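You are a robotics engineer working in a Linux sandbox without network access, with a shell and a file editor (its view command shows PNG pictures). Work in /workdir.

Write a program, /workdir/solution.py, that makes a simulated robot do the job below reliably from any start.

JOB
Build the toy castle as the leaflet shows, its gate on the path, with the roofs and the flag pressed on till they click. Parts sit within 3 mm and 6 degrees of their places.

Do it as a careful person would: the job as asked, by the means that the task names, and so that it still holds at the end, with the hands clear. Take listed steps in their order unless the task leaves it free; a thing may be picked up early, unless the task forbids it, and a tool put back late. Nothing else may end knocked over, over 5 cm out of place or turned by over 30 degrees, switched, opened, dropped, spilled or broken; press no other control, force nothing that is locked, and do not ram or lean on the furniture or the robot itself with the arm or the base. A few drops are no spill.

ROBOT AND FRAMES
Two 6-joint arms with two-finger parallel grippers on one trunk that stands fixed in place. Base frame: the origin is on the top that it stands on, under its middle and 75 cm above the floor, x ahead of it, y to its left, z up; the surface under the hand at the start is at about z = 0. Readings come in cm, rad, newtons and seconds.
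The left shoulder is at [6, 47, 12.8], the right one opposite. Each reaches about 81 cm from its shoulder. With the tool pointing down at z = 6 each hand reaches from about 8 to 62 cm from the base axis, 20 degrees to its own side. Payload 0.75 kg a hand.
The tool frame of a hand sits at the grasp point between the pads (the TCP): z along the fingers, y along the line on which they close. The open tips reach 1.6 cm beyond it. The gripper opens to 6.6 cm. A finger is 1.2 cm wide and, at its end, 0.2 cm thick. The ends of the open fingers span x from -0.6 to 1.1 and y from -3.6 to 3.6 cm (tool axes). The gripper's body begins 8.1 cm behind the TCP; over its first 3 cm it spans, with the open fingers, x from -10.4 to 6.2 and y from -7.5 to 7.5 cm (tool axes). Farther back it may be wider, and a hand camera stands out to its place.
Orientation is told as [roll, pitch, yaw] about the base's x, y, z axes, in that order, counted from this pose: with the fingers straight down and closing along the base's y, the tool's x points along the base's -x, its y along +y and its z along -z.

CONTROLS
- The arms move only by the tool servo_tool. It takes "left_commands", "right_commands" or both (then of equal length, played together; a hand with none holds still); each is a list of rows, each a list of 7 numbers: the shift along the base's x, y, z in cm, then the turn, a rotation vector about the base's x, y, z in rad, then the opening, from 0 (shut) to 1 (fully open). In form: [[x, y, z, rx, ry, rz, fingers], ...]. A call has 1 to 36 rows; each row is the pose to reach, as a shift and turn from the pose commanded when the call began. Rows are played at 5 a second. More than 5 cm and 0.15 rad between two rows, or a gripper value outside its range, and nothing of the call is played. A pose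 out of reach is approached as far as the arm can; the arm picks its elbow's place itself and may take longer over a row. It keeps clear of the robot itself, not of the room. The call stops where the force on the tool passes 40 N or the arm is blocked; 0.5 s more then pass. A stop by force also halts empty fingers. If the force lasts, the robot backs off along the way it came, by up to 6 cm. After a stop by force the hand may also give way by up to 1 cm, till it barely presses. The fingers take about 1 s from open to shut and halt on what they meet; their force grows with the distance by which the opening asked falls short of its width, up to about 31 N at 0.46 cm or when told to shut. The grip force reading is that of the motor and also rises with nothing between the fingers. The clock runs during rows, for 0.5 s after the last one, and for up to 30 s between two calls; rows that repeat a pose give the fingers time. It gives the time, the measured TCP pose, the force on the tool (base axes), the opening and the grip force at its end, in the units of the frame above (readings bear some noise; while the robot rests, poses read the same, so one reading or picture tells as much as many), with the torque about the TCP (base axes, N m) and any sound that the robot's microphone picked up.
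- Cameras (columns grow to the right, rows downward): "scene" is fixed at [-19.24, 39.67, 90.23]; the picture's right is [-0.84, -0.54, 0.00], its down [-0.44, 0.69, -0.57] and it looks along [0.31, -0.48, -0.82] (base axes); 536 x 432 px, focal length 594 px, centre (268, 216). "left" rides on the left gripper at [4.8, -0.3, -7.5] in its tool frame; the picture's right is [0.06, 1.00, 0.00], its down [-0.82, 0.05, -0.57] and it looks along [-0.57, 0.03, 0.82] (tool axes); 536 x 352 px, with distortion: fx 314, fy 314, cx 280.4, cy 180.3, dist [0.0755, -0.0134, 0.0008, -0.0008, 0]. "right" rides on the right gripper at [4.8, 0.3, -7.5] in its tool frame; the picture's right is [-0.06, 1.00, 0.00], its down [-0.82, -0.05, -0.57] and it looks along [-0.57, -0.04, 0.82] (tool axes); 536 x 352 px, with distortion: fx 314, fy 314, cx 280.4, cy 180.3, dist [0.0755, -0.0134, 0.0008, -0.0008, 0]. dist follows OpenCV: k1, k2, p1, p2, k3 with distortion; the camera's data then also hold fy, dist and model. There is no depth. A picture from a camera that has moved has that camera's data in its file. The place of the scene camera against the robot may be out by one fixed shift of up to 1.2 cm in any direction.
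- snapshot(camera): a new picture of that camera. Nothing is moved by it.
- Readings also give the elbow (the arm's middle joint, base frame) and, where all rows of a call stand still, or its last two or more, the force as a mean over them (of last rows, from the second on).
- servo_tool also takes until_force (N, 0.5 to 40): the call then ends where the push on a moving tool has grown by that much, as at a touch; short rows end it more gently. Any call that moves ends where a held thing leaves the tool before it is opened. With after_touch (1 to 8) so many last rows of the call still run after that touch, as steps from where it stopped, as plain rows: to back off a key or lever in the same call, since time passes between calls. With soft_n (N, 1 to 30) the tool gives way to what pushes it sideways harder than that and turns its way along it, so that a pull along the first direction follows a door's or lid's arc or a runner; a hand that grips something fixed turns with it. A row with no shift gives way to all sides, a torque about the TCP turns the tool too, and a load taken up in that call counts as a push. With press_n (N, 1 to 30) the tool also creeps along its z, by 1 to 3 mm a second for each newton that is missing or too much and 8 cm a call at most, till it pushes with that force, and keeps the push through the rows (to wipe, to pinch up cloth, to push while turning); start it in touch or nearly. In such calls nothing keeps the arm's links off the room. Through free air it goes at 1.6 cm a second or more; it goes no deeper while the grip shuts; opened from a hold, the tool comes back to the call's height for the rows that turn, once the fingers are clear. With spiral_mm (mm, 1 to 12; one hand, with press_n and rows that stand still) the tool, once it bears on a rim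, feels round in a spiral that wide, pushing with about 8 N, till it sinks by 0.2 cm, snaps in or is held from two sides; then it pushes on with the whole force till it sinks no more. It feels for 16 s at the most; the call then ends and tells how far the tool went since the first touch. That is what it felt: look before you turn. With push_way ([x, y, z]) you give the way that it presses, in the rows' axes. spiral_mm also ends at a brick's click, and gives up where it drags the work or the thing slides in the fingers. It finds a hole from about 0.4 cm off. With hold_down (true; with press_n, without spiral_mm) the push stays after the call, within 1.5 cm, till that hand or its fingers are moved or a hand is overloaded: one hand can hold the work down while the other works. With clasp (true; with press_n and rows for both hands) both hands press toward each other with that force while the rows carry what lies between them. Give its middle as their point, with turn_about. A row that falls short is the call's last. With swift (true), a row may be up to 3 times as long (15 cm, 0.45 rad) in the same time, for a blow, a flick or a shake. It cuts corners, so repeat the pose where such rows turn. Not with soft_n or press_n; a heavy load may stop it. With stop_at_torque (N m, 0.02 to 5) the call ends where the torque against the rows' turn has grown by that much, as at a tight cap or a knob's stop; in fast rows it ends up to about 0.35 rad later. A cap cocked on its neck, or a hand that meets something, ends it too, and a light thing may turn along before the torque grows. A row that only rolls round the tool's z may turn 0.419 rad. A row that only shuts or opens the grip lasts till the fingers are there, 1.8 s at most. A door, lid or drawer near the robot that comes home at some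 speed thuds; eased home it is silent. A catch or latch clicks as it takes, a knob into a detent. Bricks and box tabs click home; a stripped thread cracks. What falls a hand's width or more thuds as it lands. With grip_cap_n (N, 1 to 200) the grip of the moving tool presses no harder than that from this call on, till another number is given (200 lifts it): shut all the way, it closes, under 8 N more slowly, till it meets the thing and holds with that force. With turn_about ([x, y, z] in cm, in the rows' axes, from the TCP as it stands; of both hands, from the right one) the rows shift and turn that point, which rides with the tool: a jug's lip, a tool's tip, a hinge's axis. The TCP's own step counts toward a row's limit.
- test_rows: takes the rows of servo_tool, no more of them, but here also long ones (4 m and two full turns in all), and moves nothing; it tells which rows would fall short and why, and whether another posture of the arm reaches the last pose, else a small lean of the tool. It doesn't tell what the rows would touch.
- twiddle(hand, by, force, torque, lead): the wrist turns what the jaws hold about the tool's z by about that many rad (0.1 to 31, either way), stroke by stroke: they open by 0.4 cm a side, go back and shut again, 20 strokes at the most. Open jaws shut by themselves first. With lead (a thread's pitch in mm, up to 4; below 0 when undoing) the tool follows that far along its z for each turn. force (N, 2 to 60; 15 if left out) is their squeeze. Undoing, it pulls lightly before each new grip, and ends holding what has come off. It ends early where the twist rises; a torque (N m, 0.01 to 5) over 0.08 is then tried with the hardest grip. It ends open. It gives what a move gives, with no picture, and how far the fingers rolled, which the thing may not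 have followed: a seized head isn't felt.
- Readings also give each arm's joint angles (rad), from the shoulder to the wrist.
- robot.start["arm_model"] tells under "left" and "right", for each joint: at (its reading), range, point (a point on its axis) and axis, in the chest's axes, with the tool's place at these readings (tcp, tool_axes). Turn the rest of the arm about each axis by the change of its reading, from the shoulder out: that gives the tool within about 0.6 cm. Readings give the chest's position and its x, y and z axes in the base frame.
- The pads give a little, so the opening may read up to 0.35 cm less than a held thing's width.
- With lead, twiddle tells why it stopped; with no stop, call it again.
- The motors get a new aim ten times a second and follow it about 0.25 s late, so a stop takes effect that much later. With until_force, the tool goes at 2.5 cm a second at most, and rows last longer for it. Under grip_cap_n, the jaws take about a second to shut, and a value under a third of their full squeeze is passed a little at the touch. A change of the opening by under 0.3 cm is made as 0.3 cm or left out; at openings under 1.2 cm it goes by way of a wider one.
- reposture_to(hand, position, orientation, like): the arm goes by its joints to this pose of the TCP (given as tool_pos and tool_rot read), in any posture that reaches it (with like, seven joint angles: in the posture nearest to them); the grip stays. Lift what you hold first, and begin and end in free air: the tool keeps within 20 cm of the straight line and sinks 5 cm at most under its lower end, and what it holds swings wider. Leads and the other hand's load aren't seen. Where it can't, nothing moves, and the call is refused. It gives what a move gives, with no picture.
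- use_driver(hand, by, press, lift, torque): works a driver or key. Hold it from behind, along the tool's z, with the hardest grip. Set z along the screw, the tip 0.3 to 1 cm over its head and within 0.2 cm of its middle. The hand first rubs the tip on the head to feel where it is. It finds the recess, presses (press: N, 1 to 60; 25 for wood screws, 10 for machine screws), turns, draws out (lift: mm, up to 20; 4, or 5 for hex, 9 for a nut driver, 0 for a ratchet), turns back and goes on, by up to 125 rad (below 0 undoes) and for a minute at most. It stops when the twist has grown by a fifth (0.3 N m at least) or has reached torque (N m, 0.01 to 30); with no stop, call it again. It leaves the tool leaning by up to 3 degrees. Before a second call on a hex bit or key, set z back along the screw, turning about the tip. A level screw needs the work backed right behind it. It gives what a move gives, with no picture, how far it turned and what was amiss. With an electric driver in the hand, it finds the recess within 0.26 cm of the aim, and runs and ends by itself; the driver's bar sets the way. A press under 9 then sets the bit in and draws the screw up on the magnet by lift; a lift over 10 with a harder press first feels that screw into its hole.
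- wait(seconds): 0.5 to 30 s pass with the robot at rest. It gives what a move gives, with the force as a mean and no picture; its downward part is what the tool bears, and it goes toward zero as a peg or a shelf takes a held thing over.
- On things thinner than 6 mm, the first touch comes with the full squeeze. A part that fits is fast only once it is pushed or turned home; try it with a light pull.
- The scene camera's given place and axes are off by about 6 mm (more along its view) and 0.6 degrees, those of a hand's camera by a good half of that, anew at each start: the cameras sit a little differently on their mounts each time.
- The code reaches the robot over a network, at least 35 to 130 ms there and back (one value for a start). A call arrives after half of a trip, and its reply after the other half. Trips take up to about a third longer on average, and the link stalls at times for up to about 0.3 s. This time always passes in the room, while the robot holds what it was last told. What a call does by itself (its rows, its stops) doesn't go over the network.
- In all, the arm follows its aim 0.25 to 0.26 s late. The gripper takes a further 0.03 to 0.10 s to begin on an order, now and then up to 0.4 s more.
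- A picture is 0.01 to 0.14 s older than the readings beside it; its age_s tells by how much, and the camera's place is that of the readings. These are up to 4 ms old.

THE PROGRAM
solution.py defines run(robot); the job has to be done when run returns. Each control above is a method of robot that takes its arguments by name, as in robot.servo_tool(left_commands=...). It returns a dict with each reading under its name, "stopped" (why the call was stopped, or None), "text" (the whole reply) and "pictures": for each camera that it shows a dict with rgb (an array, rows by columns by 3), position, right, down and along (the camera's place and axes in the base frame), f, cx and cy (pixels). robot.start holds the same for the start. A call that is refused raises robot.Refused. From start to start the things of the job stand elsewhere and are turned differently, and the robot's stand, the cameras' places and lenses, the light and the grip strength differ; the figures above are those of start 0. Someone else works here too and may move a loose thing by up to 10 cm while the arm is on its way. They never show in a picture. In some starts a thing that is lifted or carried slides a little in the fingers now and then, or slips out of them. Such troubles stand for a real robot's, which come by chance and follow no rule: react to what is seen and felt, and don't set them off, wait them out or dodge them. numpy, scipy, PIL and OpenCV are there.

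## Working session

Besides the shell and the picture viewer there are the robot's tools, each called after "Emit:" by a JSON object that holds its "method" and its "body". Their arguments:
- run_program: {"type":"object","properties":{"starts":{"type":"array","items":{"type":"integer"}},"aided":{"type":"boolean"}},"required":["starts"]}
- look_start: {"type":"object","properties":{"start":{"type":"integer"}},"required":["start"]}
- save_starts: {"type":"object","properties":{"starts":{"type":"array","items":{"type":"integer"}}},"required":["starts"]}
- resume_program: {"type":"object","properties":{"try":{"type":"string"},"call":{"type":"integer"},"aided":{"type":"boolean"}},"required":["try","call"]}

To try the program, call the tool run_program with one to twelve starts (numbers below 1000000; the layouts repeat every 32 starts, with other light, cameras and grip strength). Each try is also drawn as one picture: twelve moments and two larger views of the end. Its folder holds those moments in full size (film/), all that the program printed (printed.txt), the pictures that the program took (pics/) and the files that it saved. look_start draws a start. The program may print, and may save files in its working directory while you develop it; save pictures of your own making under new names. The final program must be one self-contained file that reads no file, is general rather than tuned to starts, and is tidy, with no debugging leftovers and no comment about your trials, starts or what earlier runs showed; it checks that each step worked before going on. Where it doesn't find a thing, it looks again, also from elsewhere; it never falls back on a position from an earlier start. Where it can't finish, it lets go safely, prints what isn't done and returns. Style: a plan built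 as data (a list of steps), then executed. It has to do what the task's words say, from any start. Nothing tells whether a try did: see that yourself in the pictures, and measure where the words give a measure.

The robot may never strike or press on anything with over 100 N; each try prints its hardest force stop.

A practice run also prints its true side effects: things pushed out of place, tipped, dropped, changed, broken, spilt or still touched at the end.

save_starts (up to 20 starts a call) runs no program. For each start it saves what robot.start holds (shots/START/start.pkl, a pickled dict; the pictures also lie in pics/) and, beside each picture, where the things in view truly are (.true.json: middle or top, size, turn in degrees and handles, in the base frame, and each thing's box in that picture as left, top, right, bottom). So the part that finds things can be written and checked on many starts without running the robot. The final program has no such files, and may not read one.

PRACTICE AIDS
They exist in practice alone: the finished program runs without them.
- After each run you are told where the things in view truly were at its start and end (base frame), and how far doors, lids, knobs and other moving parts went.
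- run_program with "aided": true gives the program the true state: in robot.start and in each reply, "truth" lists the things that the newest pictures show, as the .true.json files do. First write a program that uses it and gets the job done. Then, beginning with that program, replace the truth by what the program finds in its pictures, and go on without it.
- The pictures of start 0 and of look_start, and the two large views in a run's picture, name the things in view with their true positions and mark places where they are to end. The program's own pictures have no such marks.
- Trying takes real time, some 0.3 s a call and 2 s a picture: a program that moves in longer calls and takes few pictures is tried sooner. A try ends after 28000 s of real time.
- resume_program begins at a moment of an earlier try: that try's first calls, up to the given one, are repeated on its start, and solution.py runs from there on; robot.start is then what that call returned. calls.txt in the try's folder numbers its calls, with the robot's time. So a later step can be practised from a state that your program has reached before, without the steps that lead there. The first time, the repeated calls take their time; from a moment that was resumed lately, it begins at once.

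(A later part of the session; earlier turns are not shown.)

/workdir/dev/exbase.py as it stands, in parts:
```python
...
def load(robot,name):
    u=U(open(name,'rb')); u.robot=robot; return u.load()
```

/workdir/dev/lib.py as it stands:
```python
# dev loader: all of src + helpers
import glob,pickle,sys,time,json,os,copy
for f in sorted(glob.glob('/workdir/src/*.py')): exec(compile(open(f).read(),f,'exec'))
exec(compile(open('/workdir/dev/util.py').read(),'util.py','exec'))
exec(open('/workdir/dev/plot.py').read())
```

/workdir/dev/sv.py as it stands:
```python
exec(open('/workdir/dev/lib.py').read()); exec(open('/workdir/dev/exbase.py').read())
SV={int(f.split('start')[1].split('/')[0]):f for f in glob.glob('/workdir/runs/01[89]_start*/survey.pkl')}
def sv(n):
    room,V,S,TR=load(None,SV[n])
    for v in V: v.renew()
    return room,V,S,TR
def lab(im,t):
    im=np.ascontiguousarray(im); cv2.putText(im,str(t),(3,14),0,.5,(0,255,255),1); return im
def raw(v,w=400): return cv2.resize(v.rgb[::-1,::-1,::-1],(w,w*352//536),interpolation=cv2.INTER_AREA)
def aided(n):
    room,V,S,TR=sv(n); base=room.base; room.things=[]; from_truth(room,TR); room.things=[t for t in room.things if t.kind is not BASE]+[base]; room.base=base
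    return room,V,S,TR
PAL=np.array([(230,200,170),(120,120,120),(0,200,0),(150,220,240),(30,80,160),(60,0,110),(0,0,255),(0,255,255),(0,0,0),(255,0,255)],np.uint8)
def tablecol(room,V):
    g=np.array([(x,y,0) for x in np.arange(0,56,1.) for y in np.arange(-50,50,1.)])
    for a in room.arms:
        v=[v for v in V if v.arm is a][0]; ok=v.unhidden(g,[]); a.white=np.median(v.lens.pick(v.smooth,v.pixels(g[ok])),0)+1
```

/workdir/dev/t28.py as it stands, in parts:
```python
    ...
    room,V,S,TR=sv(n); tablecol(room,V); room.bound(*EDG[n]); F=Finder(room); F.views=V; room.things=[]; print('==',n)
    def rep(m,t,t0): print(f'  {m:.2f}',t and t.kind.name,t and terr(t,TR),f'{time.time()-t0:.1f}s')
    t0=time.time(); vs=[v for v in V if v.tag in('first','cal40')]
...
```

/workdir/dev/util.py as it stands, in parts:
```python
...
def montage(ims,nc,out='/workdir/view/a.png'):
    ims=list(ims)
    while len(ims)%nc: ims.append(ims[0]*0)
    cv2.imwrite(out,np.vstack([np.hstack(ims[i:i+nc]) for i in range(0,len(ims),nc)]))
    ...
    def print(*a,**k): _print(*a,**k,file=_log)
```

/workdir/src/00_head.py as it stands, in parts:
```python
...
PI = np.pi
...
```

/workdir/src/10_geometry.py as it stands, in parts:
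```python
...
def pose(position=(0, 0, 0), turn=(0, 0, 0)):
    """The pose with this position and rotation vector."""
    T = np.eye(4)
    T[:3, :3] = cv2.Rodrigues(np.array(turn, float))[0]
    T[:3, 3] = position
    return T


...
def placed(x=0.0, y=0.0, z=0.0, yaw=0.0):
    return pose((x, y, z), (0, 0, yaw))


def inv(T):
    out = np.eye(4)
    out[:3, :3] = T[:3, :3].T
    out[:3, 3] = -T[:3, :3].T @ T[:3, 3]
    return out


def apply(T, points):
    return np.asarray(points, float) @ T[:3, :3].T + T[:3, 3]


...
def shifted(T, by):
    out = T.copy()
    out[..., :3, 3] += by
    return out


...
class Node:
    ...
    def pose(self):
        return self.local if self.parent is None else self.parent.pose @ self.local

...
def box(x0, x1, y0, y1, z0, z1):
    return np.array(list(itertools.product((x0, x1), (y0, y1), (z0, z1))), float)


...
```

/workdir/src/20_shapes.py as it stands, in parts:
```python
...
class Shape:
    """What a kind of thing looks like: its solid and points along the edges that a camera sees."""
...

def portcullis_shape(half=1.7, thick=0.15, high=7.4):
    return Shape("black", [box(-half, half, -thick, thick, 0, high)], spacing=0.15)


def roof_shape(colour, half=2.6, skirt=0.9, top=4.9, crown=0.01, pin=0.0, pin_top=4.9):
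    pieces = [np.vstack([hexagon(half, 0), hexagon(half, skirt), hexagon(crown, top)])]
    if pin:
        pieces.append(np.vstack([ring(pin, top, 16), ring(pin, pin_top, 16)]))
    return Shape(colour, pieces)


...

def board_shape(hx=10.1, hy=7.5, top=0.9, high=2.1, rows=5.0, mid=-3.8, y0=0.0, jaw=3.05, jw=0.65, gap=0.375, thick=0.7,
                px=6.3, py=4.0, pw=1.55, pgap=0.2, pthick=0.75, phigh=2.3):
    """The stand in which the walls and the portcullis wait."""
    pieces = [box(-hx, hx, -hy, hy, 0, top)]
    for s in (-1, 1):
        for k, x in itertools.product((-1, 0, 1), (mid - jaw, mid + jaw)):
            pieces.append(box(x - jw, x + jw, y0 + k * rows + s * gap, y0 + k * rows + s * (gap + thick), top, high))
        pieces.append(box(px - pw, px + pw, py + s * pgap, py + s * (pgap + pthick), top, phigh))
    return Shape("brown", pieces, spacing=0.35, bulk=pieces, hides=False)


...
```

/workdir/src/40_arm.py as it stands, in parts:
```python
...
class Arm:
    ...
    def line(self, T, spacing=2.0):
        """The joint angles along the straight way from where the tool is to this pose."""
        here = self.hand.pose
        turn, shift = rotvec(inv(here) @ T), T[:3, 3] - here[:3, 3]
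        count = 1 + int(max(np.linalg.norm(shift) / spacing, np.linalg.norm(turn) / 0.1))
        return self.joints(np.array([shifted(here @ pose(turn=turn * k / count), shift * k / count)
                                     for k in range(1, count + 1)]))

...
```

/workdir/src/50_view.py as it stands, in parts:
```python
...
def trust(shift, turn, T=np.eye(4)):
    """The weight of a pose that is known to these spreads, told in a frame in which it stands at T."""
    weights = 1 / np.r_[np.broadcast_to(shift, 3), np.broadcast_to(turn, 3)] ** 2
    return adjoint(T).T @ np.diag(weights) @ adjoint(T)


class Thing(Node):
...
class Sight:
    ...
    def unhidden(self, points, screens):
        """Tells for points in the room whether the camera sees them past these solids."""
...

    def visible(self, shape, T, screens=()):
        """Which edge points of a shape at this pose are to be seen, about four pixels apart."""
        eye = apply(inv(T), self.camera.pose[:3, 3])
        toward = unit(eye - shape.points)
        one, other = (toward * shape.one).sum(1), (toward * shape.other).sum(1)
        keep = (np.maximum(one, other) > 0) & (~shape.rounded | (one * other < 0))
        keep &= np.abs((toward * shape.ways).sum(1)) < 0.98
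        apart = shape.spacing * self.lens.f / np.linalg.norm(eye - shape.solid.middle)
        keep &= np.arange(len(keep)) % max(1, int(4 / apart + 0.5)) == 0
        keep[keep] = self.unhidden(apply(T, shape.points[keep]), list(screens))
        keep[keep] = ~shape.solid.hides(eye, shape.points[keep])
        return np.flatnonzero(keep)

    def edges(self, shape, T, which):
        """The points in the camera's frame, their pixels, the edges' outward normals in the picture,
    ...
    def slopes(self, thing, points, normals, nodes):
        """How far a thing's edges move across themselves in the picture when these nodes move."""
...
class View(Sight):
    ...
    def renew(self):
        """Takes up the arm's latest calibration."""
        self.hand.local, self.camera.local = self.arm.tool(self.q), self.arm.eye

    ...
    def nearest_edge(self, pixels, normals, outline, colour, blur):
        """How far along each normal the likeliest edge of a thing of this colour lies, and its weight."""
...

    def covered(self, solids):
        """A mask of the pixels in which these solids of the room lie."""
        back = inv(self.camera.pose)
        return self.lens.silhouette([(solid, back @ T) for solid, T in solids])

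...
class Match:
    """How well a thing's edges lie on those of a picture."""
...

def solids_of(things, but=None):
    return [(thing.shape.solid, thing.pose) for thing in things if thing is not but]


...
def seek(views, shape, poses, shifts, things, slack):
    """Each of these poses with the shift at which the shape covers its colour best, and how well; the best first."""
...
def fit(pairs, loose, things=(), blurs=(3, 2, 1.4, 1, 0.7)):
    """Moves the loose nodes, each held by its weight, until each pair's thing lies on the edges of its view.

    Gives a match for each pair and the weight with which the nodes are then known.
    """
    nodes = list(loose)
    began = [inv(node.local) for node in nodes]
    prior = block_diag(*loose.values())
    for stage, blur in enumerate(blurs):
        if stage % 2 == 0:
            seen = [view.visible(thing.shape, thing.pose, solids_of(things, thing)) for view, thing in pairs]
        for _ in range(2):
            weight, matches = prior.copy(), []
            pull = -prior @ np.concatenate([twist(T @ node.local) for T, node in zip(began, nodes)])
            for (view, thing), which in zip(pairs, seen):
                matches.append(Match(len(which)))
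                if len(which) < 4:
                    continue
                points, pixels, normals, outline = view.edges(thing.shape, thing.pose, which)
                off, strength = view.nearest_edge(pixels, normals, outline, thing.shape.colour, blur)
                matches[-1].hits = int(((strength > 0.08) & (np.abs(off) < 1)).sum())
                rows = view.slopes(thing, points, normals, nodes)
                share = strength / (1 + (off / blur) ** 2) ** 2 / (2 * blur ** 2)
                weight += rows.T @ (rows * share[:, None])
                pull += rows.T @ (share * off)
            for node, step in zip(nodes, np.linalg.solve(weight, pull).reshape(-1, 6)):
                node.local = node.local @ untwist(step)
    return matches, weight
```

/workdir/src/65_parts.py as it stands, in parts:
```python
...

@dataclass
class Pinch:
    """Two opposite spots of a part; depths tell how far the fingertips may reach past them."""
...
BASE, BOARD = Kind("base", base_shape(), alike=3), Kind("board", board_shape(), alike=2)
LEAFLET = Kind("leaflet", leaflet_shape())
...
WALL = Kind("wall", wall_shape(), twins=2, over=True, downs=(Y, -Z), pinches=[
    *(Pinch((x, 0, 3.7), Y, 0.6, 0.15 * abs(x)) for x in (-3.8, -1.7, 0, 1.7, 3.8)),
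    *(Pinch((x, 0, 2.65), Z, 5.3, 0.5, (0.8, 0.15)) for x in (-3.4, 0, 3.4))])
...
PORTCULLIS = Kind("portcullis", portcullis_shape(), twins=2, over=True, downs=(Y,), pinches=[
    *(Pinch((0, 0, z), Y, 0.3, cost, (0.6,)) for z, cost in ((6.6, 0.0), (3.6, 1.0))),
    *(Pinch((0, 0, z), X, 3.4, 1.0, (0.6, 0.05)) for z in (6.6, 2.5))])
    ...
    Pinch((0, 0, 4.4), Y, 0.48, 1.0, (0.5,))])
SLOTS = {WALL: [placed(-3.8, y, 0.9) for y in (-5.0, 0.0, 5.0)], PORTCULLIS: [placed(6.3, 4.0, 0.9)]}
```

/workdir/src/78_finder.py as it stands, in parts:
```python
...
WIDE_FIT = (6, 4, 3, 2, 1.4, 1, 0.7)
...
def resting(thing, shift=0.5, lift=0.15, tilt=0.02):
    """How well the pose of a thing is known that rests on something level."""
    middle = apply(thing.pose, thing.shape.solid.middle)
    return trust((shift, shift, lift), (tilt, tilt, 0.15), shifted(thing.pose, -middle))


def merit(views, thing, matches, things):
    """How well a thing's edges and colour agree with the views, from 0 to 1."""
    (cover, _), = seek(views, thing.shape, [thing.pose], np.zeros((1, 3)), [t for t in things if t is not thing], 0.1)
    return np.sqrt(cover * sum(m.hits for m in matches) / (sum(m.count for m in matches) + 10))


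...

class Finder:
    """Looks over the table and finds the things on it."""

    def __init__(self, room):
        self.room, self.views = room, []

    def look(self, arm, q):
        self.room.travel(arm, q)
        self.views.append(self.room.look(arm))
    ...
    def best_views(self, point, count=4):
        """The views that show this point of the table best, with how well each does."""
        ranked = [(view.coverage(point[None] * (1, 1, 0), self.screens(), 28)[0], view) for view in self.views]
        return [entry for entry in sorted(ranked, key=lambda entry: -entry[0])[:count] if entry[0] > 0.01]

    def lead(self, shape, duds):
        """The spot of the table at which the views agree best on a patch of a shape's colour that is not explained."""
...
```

View /workdir/view/a.png

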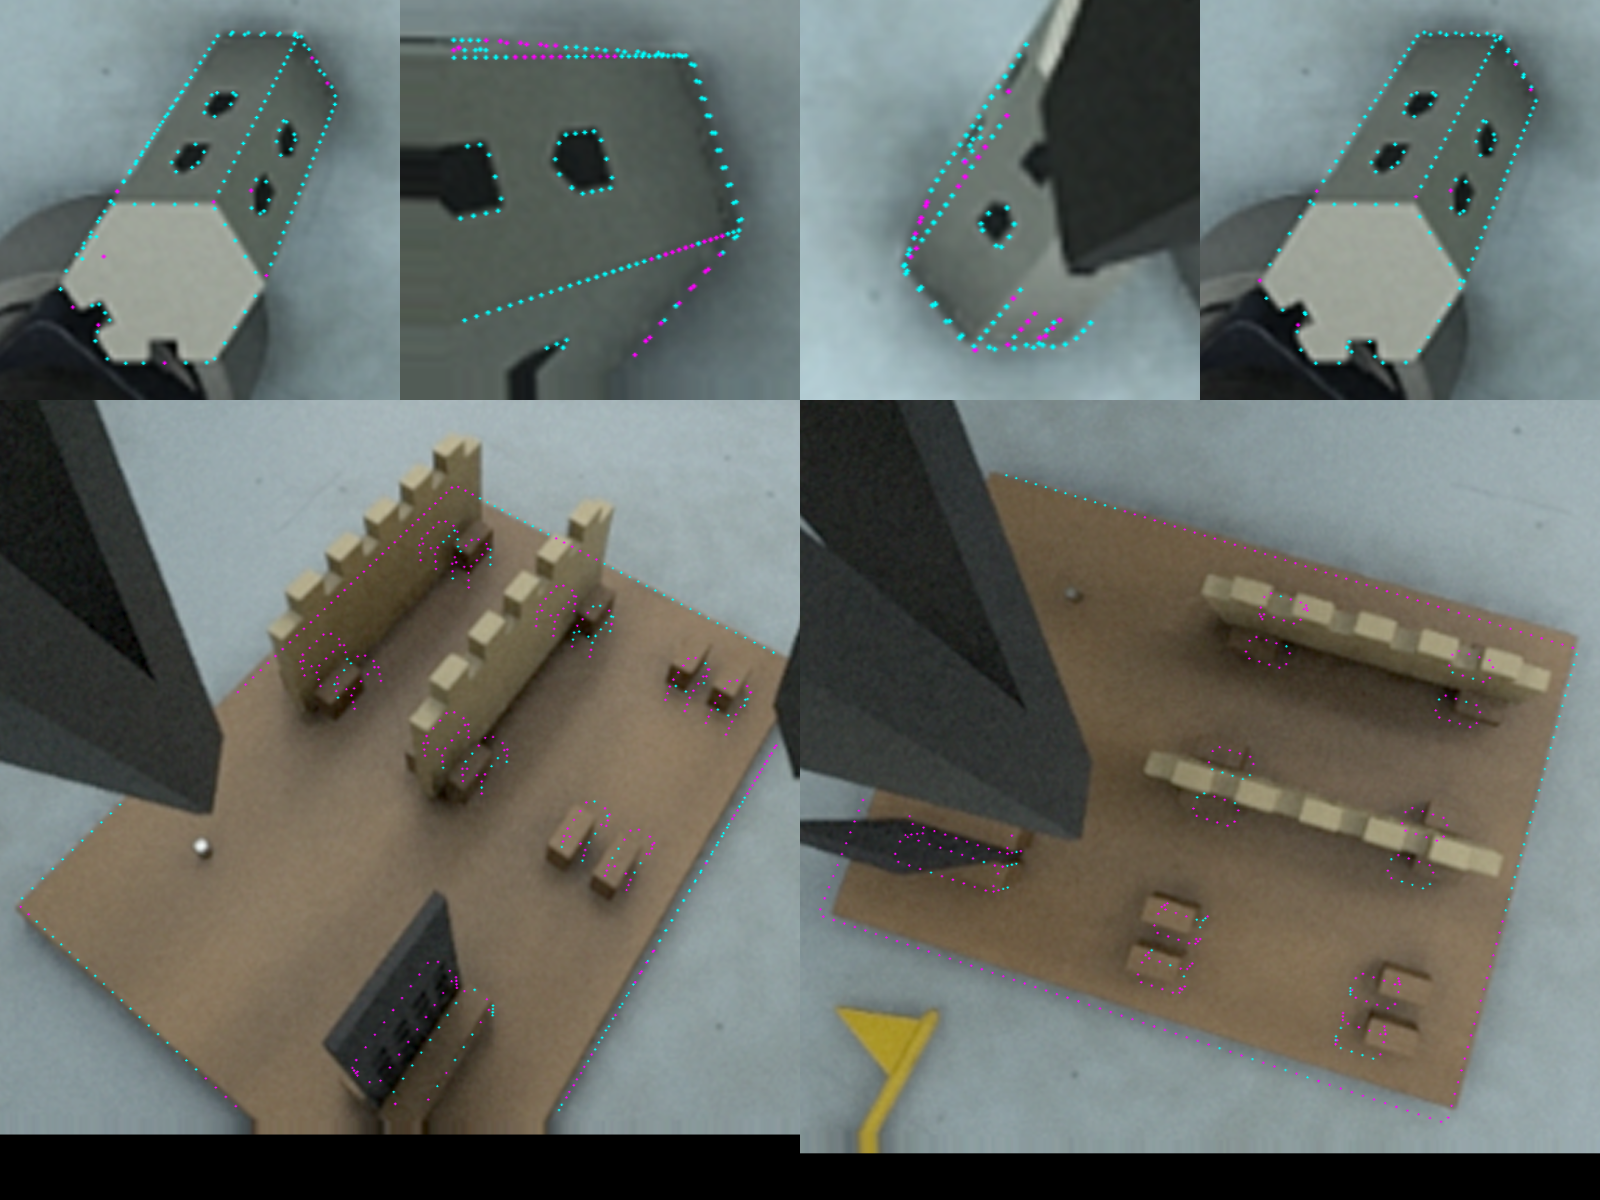

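```bash
cd /workdir; python3 - <<'E'
s=open('src/50_view.py').read()
s=s.replace('''    def visible(self, shape, T, screens=()):
        """Which edge points of a shape at this pose are to be seen, about four pixels apart."""''','''    def visible(self, shape, T, screens=(), pitch=4.0):
        """Which edge points of a shape at this pose are to be seen, about so many pixels apart."""''').replace("int(4 / apart + 0.5)","int(pitch / apart + 0.5)")
s=s.replace('''    def covered(self, solids):''','''    def agreement(self, thing, things):
        """In how many cells of the picture the thing's edges are found, and in how many they should be."""
        which = self.visible(thing.shape, thing.pose, solids_of(things, thing), 1.0)
        if len(which) == 0:
            return np.zeros(2)
        _, pixels, normals, outline = self.edges(thing.shape, thing.pose, which)
        off, strength = self.nearest_edge(pixels, normals, outline, thing.shape.colour, 0.8)
        cells, crowd = np.unique(np.round(pixels / 3) @ (1, 1000), return_inverse=True, return_counts=True)[1:]
        return np.array([(np.minimum(4 * strength, 1) * (np.abs(off) < 1.3) / crowd[cells]).sum(), len(crowd)])

    def covered(self, solids):''')
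i=s.index('@dataclass\nclass Match'); j=s.index('def solids_of')
s=s[:i]+s[j:]
s=s.replace('''    Gives a match for each pair and the weight with which the nodes are then known.
''','''    Gives the weight with which the nodes are then known.
''').replace("weight, matches = prior.copy(), []","weight = prior.copy()").replace("                matches.append(Match(len(which)))\n","").replace("                matches[-1].hits = int(((strength > 0.08) & (np.abs(off) < 1)).sum())\n","").replace("return matches, weight","return weight")
open('src/50_view.py','w').write(s)
s=open('src/78_finder.py').read()
i=s.index('def merit('); j=s.index('class Finder')
s=s[:i]+'''def merit(views, thing, things):
    """How well a thing's edges and colour agree with the views, from 0 to 1."""
    (cover, _), = seek(views, thing.shape, [thing.pose], np.zeros((1, 3)), [t for t in things if t is not thing], 0.1)
    hits, count = sum(view.agreement(thing, things) for view in views)
    return np.sqrt(cover * hits / (count + 10))


def turn_right(views, thing, things):
    """Of the turns in which the thing looks alike, gives it the one that agrees best; tells by what lead."""
    local, scores = thing.local, []
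    for alike in thing.kind.alike:
        thing.local = local @ alike
        scores.append(sum(view.agreement(thing, things) for view in views) @ (1.0, -0.7))
    thing.local = local @ thing.kind.alike[np.argmax(scores)]
    return np.diff(sorted([-np.inf] + scores))[-1]


def settle(views, thing, things, spreads, blurs=WIDE_FIT):
    """Lays a resting thing on the edges of the views; gives its merit."""
    pairs, hands = [(view, thing) for view in views], {view.hand: view.hand.local for view in views}
    loose = {hand: trust(0.1, 0.003) for hand in hands}
    fit(pairs, {thing: resting(thing, *spreads), **loose}, things, blurs)
    if len(thing.kind.alike) > 1:
        thing.lead = turn_right(views, thing, things)
        fit(pairs, {thing: resting(thing, *spreads), **loose}, things, (2, 1))
    result = merit(views, thing, things)
    for hand, local in hands.items():
        hand.local = local
    return result


def recognise(views, kind, poses, shifts, things, slack, free=(0.15, 0.02)):
    """The thing of this kind that suits the views best, begun from these poses with these shifts, and its merit."""
    best = (0.0, None)
    for cover, T in seek(views, kind.shape, poses, shifts, things, slack)[:3]:
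        if cover > 0.3 and best[0] < 0.82:
            thing = Thing(kind, T)
            result = settle(views, thing, things, (2 * slack + 0.3, *free), (10, 8) * (slack > 0.5) + WIDE_FIT)
            best = max(best, (result, thing), key=lambda entry: entry[0])
    return best


'''+s[j:]
open('src/78_finder.py','w').write(s)
s=open('dev/t28.py').read()
s=s.replace("f'{time.time()-t0:.1f}s')","f'{time.time()-t0:.1f}s',f'lead {t.lead:.0f}' if hasattr(t,'lead') else '')")
open('dev/t28.py','w').write(s)
E
cat > dev/dims2.py <<'E'
import inspect
def defaults(fn,skip=()):
    return {k:p.default for k,p in inspect.signature(fn).parameters.items() if isinstance(p.default,float) and k not in skip}
def dimfit(make,params,obs,blurs=(5,4,3,2,1.4,1,1),prior=.5):
    # obs: (thing, views, things)
    names=list(params)
    for blur in blurs:
        S=make(**params); D=[]
        for k in names:
            p=dict(params); p[k]+=2e-4; S2=make(**p)
            if len(S2.points)==len(S.points) and np.abs(S2.points-S.points).max()<2e-3: D.append((S2.points-S.points)/2e-4)
            else:
                dd=cKDTree(np.hstack([S2.points,np.abs(S2.ways)])).query(np.hstack([S.points,np.abs(S.ways)]))[1]; e=S2.points[dd]-S.points
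                e-=(e*S.ways).sum(1)[:,None]*S.ways; e[np.linalg.norm(e,axis=1)>2e-3]=0; D.append(e/2e-4)
        N=len(names); H=np.eye(N)/prior**2; b=np.zeros(N); ag=0
        for th,views,things in obs:
            th.shape=S; loose={th:resting(th,.5,.05,.004),**{v.hand:trust(.1,.003) for v in views}}; nodes=list(loose)
            fit([(v,th) for v in views],loose,things,(blur,)); A=block_diag(*loose.values()); Bm=np.zeros((N,len(A)))
            for v in views:
                w=v.visible(S,th.pose,solids_of(things,th))
                if len(w)<4: continue
                p,px,n,ol=v.edges(S,th.pose,w); off,st=v.nearest_edge(px,n,ol,S.colour,blur); J=v.slopes(th,p,n,nodes); sh=st/(1+(off/blur)**2)**2/(2*blur**2)
                K=np.array([(J[:,:3]*d[w]).sum(1) for d in D]).T; A=A+J.T@(J*sh[:,None]); Bm+=K.T@(J*sh[:,None]); H+=K.T@(K*sh[:,None]); b+=K.T@(sh*off); ag=ag+v.agreement(th,things)
            H-=Bm@np.linalg.solve(A,Bm.T)
        x=np.linalg.solve(H,b); sd=np.sqrt(np.diag(np.linalg.inv(H)))
        for j,k in enumerate(names): params[k]+=x[j]
        print(blur,(ag[0]/ag[1]).round(3),end='; ')
    print(); print(' '.join(f'{k}={params[k]:.2f}({sd[j]:.2f})' for j,k in enumerate(names))); return params
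E
sed -i 's/rows=5.0, mid=-3.8, y0=0.0, jaw=3.05, jw=0.65, gap=0.375, thick=0.7,/rows=4.9, mid=-3.9, y0=0.0, jaw=3.3, jw=0.65, gap=0.375, thick=0.6,/; s/px=6.3, py=4.0, pw=1.55/px=6.6, py=3.8, pw=1.55/' src/20_shapes.py
sed -i 's/placed(-3.8, y, 0.9) for y in (-5.0, 0.0, 5.0)\], PORTCULLIS: \[placed(6.3, 4.0, 0.9)/placed(-3.9, y, 0.9) for y in (-4.9, 0.0, 4.9)], PORTCULLIS: [placed(6.6, 3.8, 0.9)/' src/65_parts.py
(python3 dev/t28.py 0 32 33 35 41 > /tmp/a.txt &  python3 dev/t28.py 46 47 51 56 60 > /tmp/b.txt; wait); cat /tmp/a.txt /tmp/b.txt | grep -v "roof\|None None" | cut -c1-90
```

```text
== 0
  0.46 leaflet [-0.4 -0.   0.1] yaw -0 tilt 1/0 1.1s 
  0.88 base [-0.7 -0.4 -0. ] yaw -0 tilt 0/0 1.0s lead 148
  0.74 board [-1.1 -0.4  0. ] yaw 0 tilt 0/0 0.8s lead 46
  0.89 short tower [-0.5 -0.4 -0. ] yaw -0 tilt 0/0 1.0s lead 51
  0.88 tall tower [-0.7 -0.3 -0. ] yaw -0 tilt 0/0 1.3s lead 7
  0.90 short tower [-0.3 -0.6  0.1] yaw 0 tilt 1/0 0.5s lead 66
  0.78 wall [-0.9  0.2 -0.1] yaw -0 tilt 179/0 0.2s lead 36
      on board [ -4.45  -4.78   6.09 179.86  -0.23  -1.01]
  0.68 wall [-0.9  0.1  0.1] yaw 0 tilt 1/0 0.2s lead 0
      on board [-4.41  0.18  0.94  0.27  0.34  0.2 ]
  0.72 portcullis [-1.1 -0.6  0.1] yaw 0 tilt 1/2 0.1s lead 0
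      on board [ 6.57  3.89  0.92  1.08 -0.18  0.35]
  0.26 gate [ 17.2 -18.2   0.1] yaw 27 tilt 172/0 2.8s 
     dud [ 26. -39.   0.]
  0.90 gate [-0.8 -0.3 -0. ] yaw -0 tilt 0/0 0.5s 
  0.84 flag [-1.  -0.3  0.3] yaw -1 tilt 104/104 2.4s 
== 32
  0.53 leaflet [-0.5  0.3  0.1] yaw -0 tilt 1/0 1.0s 
  0.88 base [-0.7 -0.3 -0. ] yaw -0 tilt 0/0 0.8s lead 135
  0.66 board [-1.1 -0.3  0.1] yaw -0 tilt 0/0 0.9s lead 29
  0.88 short tower [-0.5 -0.3  0. ] yaw -1 tilt 0/0 1.2s lead 62
  0.88 tall tower [-0.7 -0.1 -0. ] yaw -1 tilt 0/0 1.6s lead 13
  0.83 short tower [-0.4 -0.4  0.1] yaw -0 tilt 0/0 1.0s lead 28
  0.84 wall [-1.  -0.3  0. ] yaw -0 tilt 0/0 0.2s lead 40
      on board [-4.   -4.97  0.85  0.08  0.4   0.01]
  0.84 wall [-1.  -0.3  0. ] yaw -0 tilt 0/0 0.2s lead 85
      on board [-3.98  0.04  0.86  0.15  0.26  0.02]
  0.85 portcullis [-1.  -0.4  0.1] yaw -0 tilt 2/2 0.2s lead 0
      on board [ 6.51  4.03  0.82  1.97 -0.18 -0.06]
  0.90 gate [-0.9 -0.1  0. ] yaw -0 tilt 0/0 0.5s 
  0.88 flag [-1.1 -0.2  0.1] yaw -0 tilt 103/104 1.7s 
== 33
  0.41 leaflet [-0.1  0.2  0.1] yaw -0 tilt 1/0 0.9s 
  0.88 base [-0.4  0.1 -0.1] yaw -0 tilt 0/0 0.8s lead 145
  0.50 board [-0.1 -0.  -0. ] yaw -3 tilt 2/0 0.9s lead 56
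  0.89 tall tower [-0.4  0.1 -0.1] yaw -1 tilt 0/0 1.1s lead 30
  0.89 short tower [-0.4  0.1 -0.1] yaw -0 tilt 0/0 0.5s lead 40
  0.89 short tower [-0.3  0.2 -0.1] yaw 0 tilt 0/0 0.5s lead 31
  0.82 wall [-0.5  0.1 -0.2] yaw 0 tilt 0/0 0.2s lead 118
      on board [-3.73 -5.57  1.   -2.28  0.79  2.65]
  0.86 wall [-0.5  0.  -0.2] yaw 0 tilt 0/0 0.2s lead 72
      on board [-3.94 -0.55  0.84 -1.8   0.61  2.75]
  0.86 portcullis [-0.5  0.1 -0. ] yaw 0 tilt 2/2 0.2s lead 0
      on board [ 6.23  3.87  0.63 -0.37  1.23  2.78]
  0.91 gate [-0.4  0.   0. ] yaw -0 tilt 1/0 0.5s 
  0.83 flag [-0.6  0.1 -0.1] yaw -0 tilt 95/96 1.4s 
== 35
  0.45 leaflet [-0.  -0.9  0. ] yaw -0 tilt 0/0 0.9s 
  0.88 base [-0.6 -0.  -0. ] yaw 0 tilt 0/0 0.8s lead 143
  0.70 board [-0.2 -0.   0.1] yaw 0 tilt 0/0 0.8s lead 51
  0.91 tall tower [-0.7  0.  -0. ] yaw -0 tilt 0/0 1.0s lead 98
  0.89 short tower [-0.5 -0.   0. ] yaw 0 tilt 0/0 0.4s lead 37
  0.82 short tower [-0.5 -0.   0. ] yaw -1 tilt 1/0 1.0s lead 27
  0.83 wall [-0.3  0.1  0. ] yaw 0 tilt 1/0 0.2s lead 44
      on board [-3.96 -5.1   0.85 -0.08  0.91 -0.09]
  0.87 wall [-0.3  0.1  0. ] yaw 0 tilt 0/0 0.2s lead 76
      on board [-3.96 -0.06  0.88  0.28  0.53 -0.06]
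  0.86 portcullis [-0.2  0.1  0. ] yaw 1 tilt 2/2 0.2s lead 0
      on board [ 6.48  4.01  0.81  2.49 -0.01  0.4 ]
  0.90 gate [-0.6 -0.1 -0. ] yaw -0 tilt 0/0 0.6s 
  0.83 flag [-0.1  0.2  0.2] yaw -0 tilt 94/96 1.4s 
== 41
  0.33 leaflet [-0.1 -0.6  0.1] yaw -0 tilt 1/0 0.9s 
  0.88 base [-0.3 -0.3 -0. ] yaw 0 tilt 0/0 0.8s lead 145
  0.68 board [-0.7 -0.3 -0. ] yaw -1 tilt 1/0 0.9s lead 78
  0.85 tall tower [-0.1 -0.5  0.1] yaw -1 tilt 0/0 2.8s lead 15
  0.86 short tower [-0.2 -0.1 -0.1] yaw 0 tilt 0/0 0.8s lead 66
  0.90 short tower [-0.1 -0.3 -0.1] yaw -0 tilt 0/0 0.5s lead 49
  0.84 wall [-0.7 -0.2 -0.1] yaw -1 tilt 0/0 0.2s lead 64
      on board [-3.89 -4.99  0.91 -0.17  0.83 -0.02]
  0.85 wall [-0.7 -0.2 -0.1] yaw -0 tilt 0/0 0.2s lead 52
      on board [-3.89 -0.03  0.9   0.11  0.78  0.1 ]
  0.84 portcullis [-0.8 -0.3 -0.1] yaw -0 tilt 2/2 0.2s lead 0
      on board [6.54 3.91 0.71 1.86 0.51 0.12]
  0.85 gate [-0.9 -0.3 -0. ] yaw -0 tilt 89/90 1.6s 
  0.85 flag [-0.9 -0.5  0. ] yaw -0 tilt 93/96 1.4s 
== 46
  0.48 leaflet [-0.   1.3 -0. ] yaw -0 tilt 0/0 0.8s 
  0.87 base [-0.2  0.  -0. ] yaw -1 tilt 0/0 0.8s lead 134
  0.67 board [-0.2  0.1  0.1] yaw 0 tilt 0/0 0.9s lead 87
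     dud [52.  5.  0.]
  0.88 tall tower [-0.3 -0.  -0. ] yaw 0 tilt 0/0 1.1s lead 49
  0.89 short tower [-0.4 -0.  -0.1] yaw -0 tilt 0/0 0.5s lead 32
  0.85 short tower [-0.3 -0.1 -0. ] yaw 0 tilt 0/0 1.2s lead 49
  0.84 wall [-0.3 -0.   0.1] yaw 0 tilt 1/0 0.2s lead 102
      on board [-3.84 -5.19  0.9  -1.17 -0.12  0.03]
  0.86 wall [-0.2  0.1  0.1] yaw -0 tilt 0/0 0.2s lead 45
      on board [-3.84 -0.1   0.9  -0.24 -0.17 -0.08]
  0.80 portcullis [-0.1 -0.   0. ] yaw -0 tilt 2/2 0.2s lead 0
      on board [ 6.62  3.96  0.77  2.23  0.22 -0.08]
  0.25 gate [26.5 -9.7 -0.6] yaw 4 tilt 5/0 2.9s 
     dud [ 34.5 -21.5   0. ]
  0.90 gate [-0.3  0.1 -0. ] yaw -0 tilt 0/0 0.5s 
  0.91 flag [-0.  -0.1 -0.1] yaw 0 tilt 104/106 1.7s 
== 47
  0.37 leaflet [ 0.9 -0.1  0. ] yaw 1 tilt 1/0 1.0s 
  0.88 base [ 0.5  0.1 -0. ] yaw -0 tilt 0/0 0.9s lead 139
  0.67 board [ 0.5 -0.   0.1] yaw 0 tilt 0/0 1.0s lead 60
  0.84 tall tower [-0.   0.5 -0.2] yaw 0 tilt 0/0 2.6s lead 45
  0.88 short tower [ 0.2  0.1 -0.1] yaw 0 tilt 0/0 0.5s lead 16
  0.88 short tower [ 0.2  0.2 -0.2] yaw 1 tilt 0/0 0.5s lead 50
  0.82 wall [0.6 0.1 0. ] yaw 0 tilt 1/0 0.2s lead 29
      on board [-4.07 -4.99  0.88 -0.06  0.18 -0.02]
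  0.83 wall [0.5 0.1 0.1] yaw 0 tilt 0/0 0.2s lead 50
      on board [-4.01 -0.01  0.89  0.08  0.06  0.05]
  0.86 portcullis [0.6 0.1 0. ] yaw 0 tilt 178/2 0.2s lead 0
      on board [   6.38    3.73    8.26 -177.94    0.22   -1.28]
  0.88 gate [0.6 0.2 0.1] yaw 0 tilt 1/0 0.6s 
  0.90 flag [0.6 0.1 0.2] yaw 0 tilt 93/96 1.7s 
== 51
  0.39 leaflet [-0.4  0.5  0. ] yaw -1 tilt 1/0 0.9s 
  0.88 base [-0.6  0.  -0.1] yaw -1 tilt 1/0 0.8s lead 137
  0.68 board [-0.5 -0.1 -0.2] yaw -1 tilt 0/0 1.0s lead 73
  0.88 tall tower [-0.4  0.2 -0.2] yaw -0 tilt 1/0 1.1s lead 46
  0.77 short tower [-0.4  0.2 -0. ] yaw -0 tilt 1/0 1.6s lead 1
  0.88 short tower [-0.7  0.2  0.1] yaw 0 tilt 0/0 0.5s lead 25
  0.81 wall [-0.5  0.  -0.2] yaw -0 tilt 1/0 0.2s lead 68
      on board [-4.05 -4.92  0.91  0.19  0.56  0.15]
  0.80 wall [-0.5 -0.  -0.2] yaw -1 tilt 0/0 0.2s lead 65
      on board [-3.97  0.03  0.9  -0.31 -0.23 -0.04]
  0.77 portcullis [-0.4 -0.1 -0.3] yaw 0 tilt 179/2 0.2s lead 0
      on board [   6.52    3.93    8.18 -178.9    -1.04    0.17]
  0.85 gate [-0.5 -0.  -0.4] yaw -0 tilt 90/90 1.8s 
  0.88 flag [-0.5 -0.1 -0.2] yaw -0 tilt 95/98 1.5s 
== 56
  0.45 leaflet [ 0.4 -5.5 -0. ] yaw -1 tilt 1/0 0.8s 
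  0.88 base [ 0.6 -0.2 -0. ] yaw -0 tilt 0/0 0.8s lead 148
  0.66 board [-0.  -0.2 -0.1] yaw -1 tilt 0/0 0.9s lead 53
  0.87 short tower [ 0.9 -0.3 -0.1] yaw -1 tilt 0/0 1.2s lead 44
  0.84 short tower [ 0.9 -0.4 -0.1] yaw -0 tilt 0/0 2.8s lead 26
  0.86 tall tower [ 0.9 -0.2 -0. ] yaw -0 tilt 0/0 0.6s lead 40
  0.82 wall [ 0.1 -0.2 -0.2] yaw -1 tilt 1/0 0.2s lead 101
      on board [-3.92 -5.04  0.91 -0.96  0.54 -0.1 ]
  0.82 wall [ 0.1 -0.2 -0.2] yaw -1 tilt 0/0 0.2s lead 93
      on board [-3.95  0.03  0.87 -0.3   0.52  0.11]
  0.86 portcullis [-0.1 -0.3 -0.1] yaw -1 tilt 2/2 0.1s lead 0
      on board [ 6.52  3.99  0.88  1.39  0.09 -0.47]
  0.87 gate [ 0.3 -0.1 -0. ] yaw -1 tilt 0/0 0.5s 
  0.90 flag [ 0.3 -0.5  0. ] yaw -0 tilt 94/96 1.0s 
== 60
  0.42 leaflet [0.1 0.5 0.1] yaw 0 tilt 0/0 1.0s 
  0.88 base [-0.2  0.1 -0. ] yaw -0 tilt 0/0 0.8s lead 142
  0.66 board [-0.1  0.   0. ] yaw -1 tilt 0/0 0.9s lead 48
  0.89 tall tower [-0.1  0.   0. ] yaw -0 tilt 0/0 1.2s lead 40
  0.88 short tower [-0.1 -0.  -0. ] yaw 0 tilt 0/0 0.5s lead 47
  0.88 short tower [-0.1  0.1 -0.1] yaw -1 tilt 0/0 0.6s lead 47
  0.90 wall [-0.2  0.2  0. ] yaw -1 tilt 0/0 0.2s lead 117
      on board [-3.97 -5.04  0.87  0.16 -0.33 -0.02]
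  0.86 wall [-0.1  0.1 -0. ] yaw -1 tilt 0/0 0.2s lead 62
      on board [-4.03 -0.03  0.84  0.23  0.03 -0.02]
  0.83 portcullis [-0.1  0.1  0.1] yaw -1 tilt 178/2 0.2s lead 0
      on board [   6.39    3.7     8.41 -177.66   -0.23   -1.03]
  0.90 gate [-0.   0.1  0.1] yaw 0 tilt 1/0 0.5s 
  0.90 flag [-0.   0.2 -0.1] yaw -1 tilt 105/108 1.7s 
```

```bash
cd /workdir; rm -f view/a.png; sed -i 's/placed(-3.9, y, 0.9) for y in (-4.9, 0.0, 4.9)\], PORTCULLIS: \[placed(6.6, 3.8, 0.9)/placed(-4.0, y, 0.9) for y in (-5.0, 0.0, 5.0)], PORTCULLIS: [placed(6.5, 4.0, 0.9)/' src/65_parts.py
cat >> dev/sv.py <<'E'
def rectify(v,T,x0,x1,z0,z1,y,S=40,gamma=1):
    P=np.stack(np.broadcast_arrays(np.arange(x0,x1,1/S)[None],y,np.arange(z1,z0,-1/S)[:,None]),-1)
    im=cv2.remap(v.rgb,v.pixels(apply(T,P)).astype(np.float32),None,cv2.INTER_CUBIC)[...,::-1]
    im=((im/255.)**gamma*255).astype(np.uint8).copy()
    for z in range(int(np.ceil(z0)),int(z1)+1): cv2.line(im,(0,int((z1-z)*S)),(8,int((z1-z)*S)),(0,255,255))
    for x in range(int(np.ceil(x0)),int(x1)+1): cv2.line(im,(int((x-x0)*S),0),(int((x-x0)*S),8),(0,255,255))
    return im
E
cat > dev/t30.py <<'E'
exec(open('/workdir/dev/sv.py').read()); exec(open('/workdir/dev/dims2.py').read())
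ob=[];ol=[];C=[];CW=[]
for n in (32,35,41,46,47,51,56,60):
    room,V,S,TR=load(None,f'dev/found{n}.pkl'); F=Finder(room); F.views=V
    B=[t for t in room.things if t.kind is BOARD][0]; ob.append((B,[v for _,v in F.best_views(B.pose[:3,3],4)],room.things))
    L=[t for t in room.things if t.kind is LEAFLET][0]
    if n!=56: ol.append((L,sorted(V,key=lambda v:-len(v.visible(L.shape,L.pose)))[:6],room.things))
    for p in room.things:
      if p.kind in(PORTCULLIS,WALL):
        T=p.pose if p.pose[2,2]>0 else p.pose@p.kind.alike[1]
        for v in V:
            e=apply(inv(T),v.camera.pose[:3,3])-(0,0,3); d=np.linalg.norm(e)
            if v.unhidden(apply(T,[(-1.6,0,2),(1.6,0,2),(-1.6,0,7),(1.6,0,7)]),[]).all(): (C if p.kind is PORTCULLIS else CW).append((abs(e[1])/d/d,v,T,np.sign(e[1])))
C.sort(key=lambda c:-c[0]); CW.sort(key=lambda c:-c[0])
A=np.hstack([rectify(v,T,-2.5,2.5,-.5,8,s*.15,50,.5) for _,v,T,s in C[:6]]); W=np.hstack([rectify(v,T,-5,5,-.5,6,s*.3,50) for _,v,T,s in CW[:3]])
cv2.imwrite('view/a.png',np.vstack([A,W]))
dimfit(board_shape,defaults(board_shape),ob)
dimfit(leaflet_shape,defaults(leaflet_shape,['thick']),ol,(12,9,7,5,4,3,2,1.4,1),2)
E
python3 dev/t30.py
```

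```text
5 0.719; 4 0.83; 3 0.883; 2 0.891; 1.4 0.808; 1 0.024; 1 0.091; 
hx=11.75(0.10) hy=8.03(0.05) top=-3.39(0.48) high=-1.71(0.50) rows=5.77(0.50) mid=-4.48(0.50) y0=0.01(0.50) jaw=4.22(0.50) jw=0.84(0.50) gap=0.42(0.50) thick=0.85(0.50) px=7.51(0.50) py=4.62(0.50) pw=1.99(0.50) pgap=0.27(0.50) pthick=0.89(0.50) phigh=-1.38(0.50)
12 0.561; 9 0.721; 7 0.866; 5 0.922; 4 0.916; 3 0.953; 2 0.112; 1.4 0.118; 1 0.148; 
half=20.86(0.05) front=-10.63(0.21) back=4.79(0.31) high=26.77(0.25)
```

View /workdir/view/a.png

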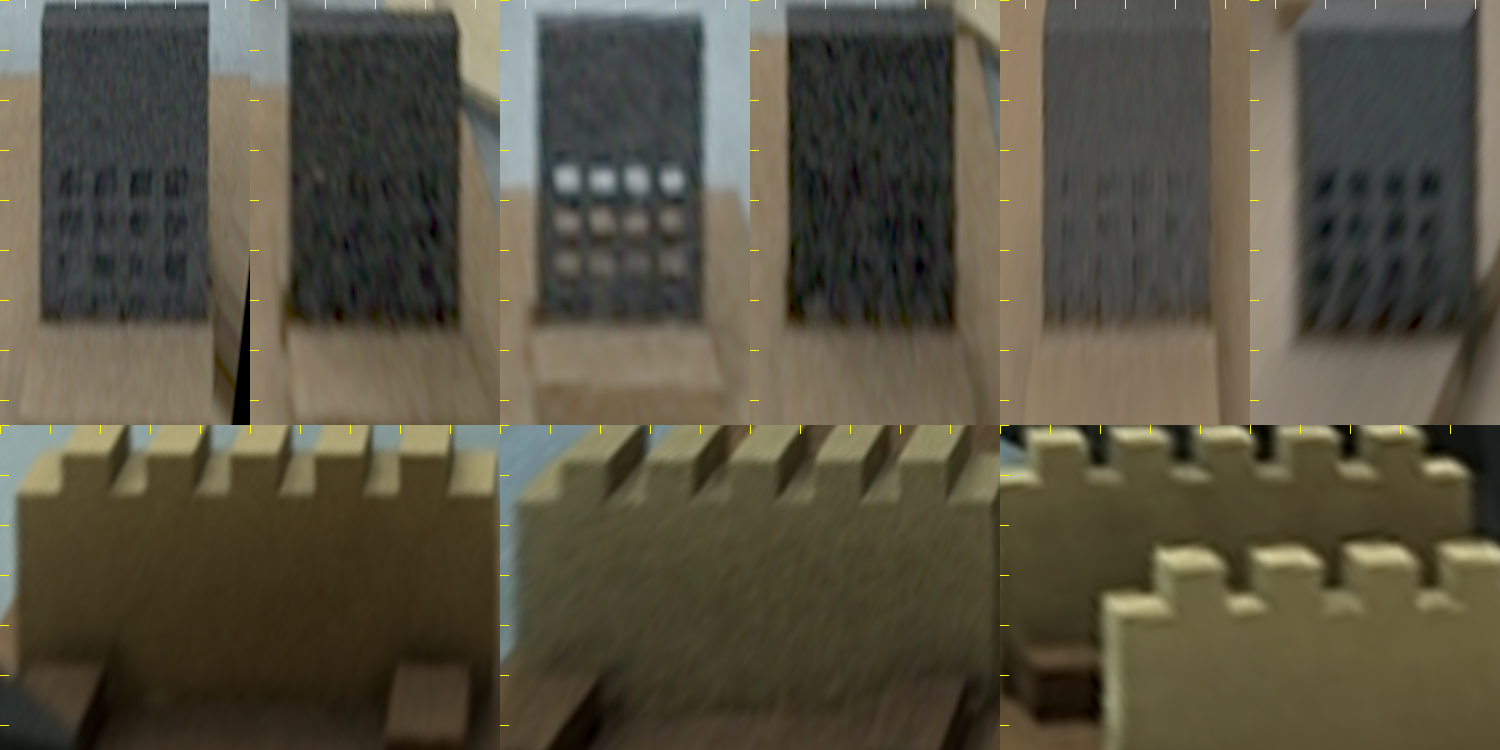

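```bash
cd /workdir; python3 - <<'E'
s=open('dev/dims2.py').read()
s=s.replace("            th.shape=S; loose","            for v in views: v.renew()\n            th.local=shifted(th.local,-th.local[2,3]*Z) if ground else th.local\n            th.shape=S; loose").replace("prior=.5):","prior=.5,ground=True):").replace("(blur,)); A=","(blur+1,blur)); A=")
open('dev/dims2.py','w').write(s)
s=open('dev/t30.py').read()
s=s[:s.index('C.sort')]+'''dimfit(board_shape,defaults(board_shape,['y0']),ob,(4,3,3,2,2,1.4),.15)
dimfit(leaflet_shape,defaults(leaflet_shape,['thick','front']),ol,(12,9,7,5,4,3,2),1)
'''
open('dev/t30.py','w').write(s)
E
python3 dev/t30.py; grep -h -A8 '"slotted board"' shots/0/pics/*scene*.true.json | tr -d ' \n' | cut -c1-200; python3 -c "
import json,glob
for f in glob.glob('/workdir/shots/0/pics/*.true.json'):
  for t in json.load(open(f))['things']:
    if t['name'] in('slotted board','portcullis','toy flag','tower roof','castle wall','gate wall'): print(t['name'],t['size'],t['foot_top_z'])
" | sort -u
```

```text
4 0.719; 3 0.826; 3 0.857; 2 0.893; 2 0.898; 1.4 0.902; 
hx=10.12(0.02) hy=7.53(0.02) top=0.86(0.05) high=2.17(0.05) rows=4.99(0.01) mid=-3.89(0.01) jaw=3.64(0.01) jw=0.73(0.01) gap=0.36(0.01) thick=0.74(0.01) px=6.51(0.02) py=3.98(0.01) pw=1.77(0.01) pgap=0.21(0.01) pthick=0.77(0.01) phigh=2.35(0.05)
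12 0.547; 9 0.607; 7 0.745; 5 0.816; 4 0.867; 3 0.905; 2 0.941; 
half=21.03(0.03) back=4.77(0.15) high=26.79(0.15)
{"time_s":0.0,"things":[{"name":"castlebase","centre":[26.9,-5.2,0.7],"size":[19.4,18.7,1.3],"yaw":169.0,"tilt":0,"foot_top_z":[0.0,1.3],"box":[122,176,230,270]},{"name":"shorttower","centre":[33.3,12
castle wall [9.6, 0.6, 5.3] [0.9, 6.2]
gate wall [9.6, 1.6, 5.8] [0.0, 5.8]
portcullis [3.4, 0.3, 7.4] [0.9, 8.3]
slotted board [20.2, 15.0, 2.3] [0.0, 2.3]
tower roof [6.0, 5.2, 4.9] [0.0, 4.9]
toy flag [3.6, 1.3, 5.4] [-0.8, 2.6]
```

```bash
cd /workdir; python3 - <<'E'
s=open('src/20_shapes.py').read()
i=s.index('def board_shape')
s=s[:i]+'''def board_shape():
    """The stand in which the walls and the portcullis wait."""
    pieces = [box(-10.1, 10.1, -7.5, 7.5, 0, 0.9)]
    for s in (-1, 1):
        pieces += [box(x - 0.75, x + 0.75, y + s * 0.36, y + s * 1.1, 0.9, 2.2) for x in (-7.55, -0.25) for y in (-5, 0, 5)]
        pieces.append(box(4.75, 8.25, 4 + s * 0.21, 4 + s * 0.97, 0.9, 2.3))
    return Shape("brown", pieces, spacing=0.35, bulk=pieces + [box(6.2, 6.8, -4.3, -3.7, 0.9, 1.8)], hides=False)


def leaflet_shape():
    """The sheet leans back from the front edge of its foot; it faces -y."""
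    sheet = np.array([(x, y + more, z) for x in (-21, 21) for y, z in ((-9.65, 0), (4.5, 26.7)) for more in (0, 0.3)])
    return Shape("grey", [sheet], spacing=1.0, bulk=[np.vstack([sheet, box(-21, 21, -9.65, 9.65, 0, 0.3)])])
'''
i=s.index('def portcullis_shape'); j=s.index('def roof_shape')
s=s[:i]+'''def portcullis_shape():
    """Of its grille, one row of holes tells which end is which."""
    holes = [(np.array([(x + dx, s * 0.15, 1.8 + dz) for dx, dz in ((-0.24, -0.26), (0.24, -0.26), (0.24, 0.26), (-0.24, 0.26))]),
              s * Y) for x in (-1.05, -0.35, 0.35, 1.05) for s in (-1, 1)]
    return Shape("black", [box(-1.7, 1.7, -0.15, 0.15, 0, 7.4)], holes, spacing=0.15)


'''+s[j:]
open('src/20_shapes.py','w').write(s)
s=open('src/65_parts.py').read()
s=s.replace("placed(-4.0, y, 0.9)","placed(-3.9, y, 0.9)")
open('src/65_parts.py','w').write(s)
E
cat > dev/t31.py <<'E'
exec(open('/workdir/dev/sv.py').read())
ims=[]
for n in (32,35,41,46,47,60):
    room,V,S,TR=load(None,f'dev/found{n}.pkl'); F=Finder(room); F.views=V
    B=[t for t in room.things if t.kind is BOARD][0]; vs=[v for _,v in F.best_views(B.pose[:3,3],4)]; print(settle(vs,B,room.things,(.3,.1,.01)))
    v=F.best_views(apply(B.pose,(6.5,-4,0)),1)[0][1]
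    ims.append(rectify(v,B.pose@pose(turn=(-PI/2,0,0)),4,9,-6.5,-1.5,-.9,50))
montage(ims,6)
E
rm -f view/a.png; python3 dev/t31.py
```

```text
0.8753891003517535
0.8851593237344059
0.889766005853303
0.8699243654430034
0.861023504982672
0.8763363075029826
```

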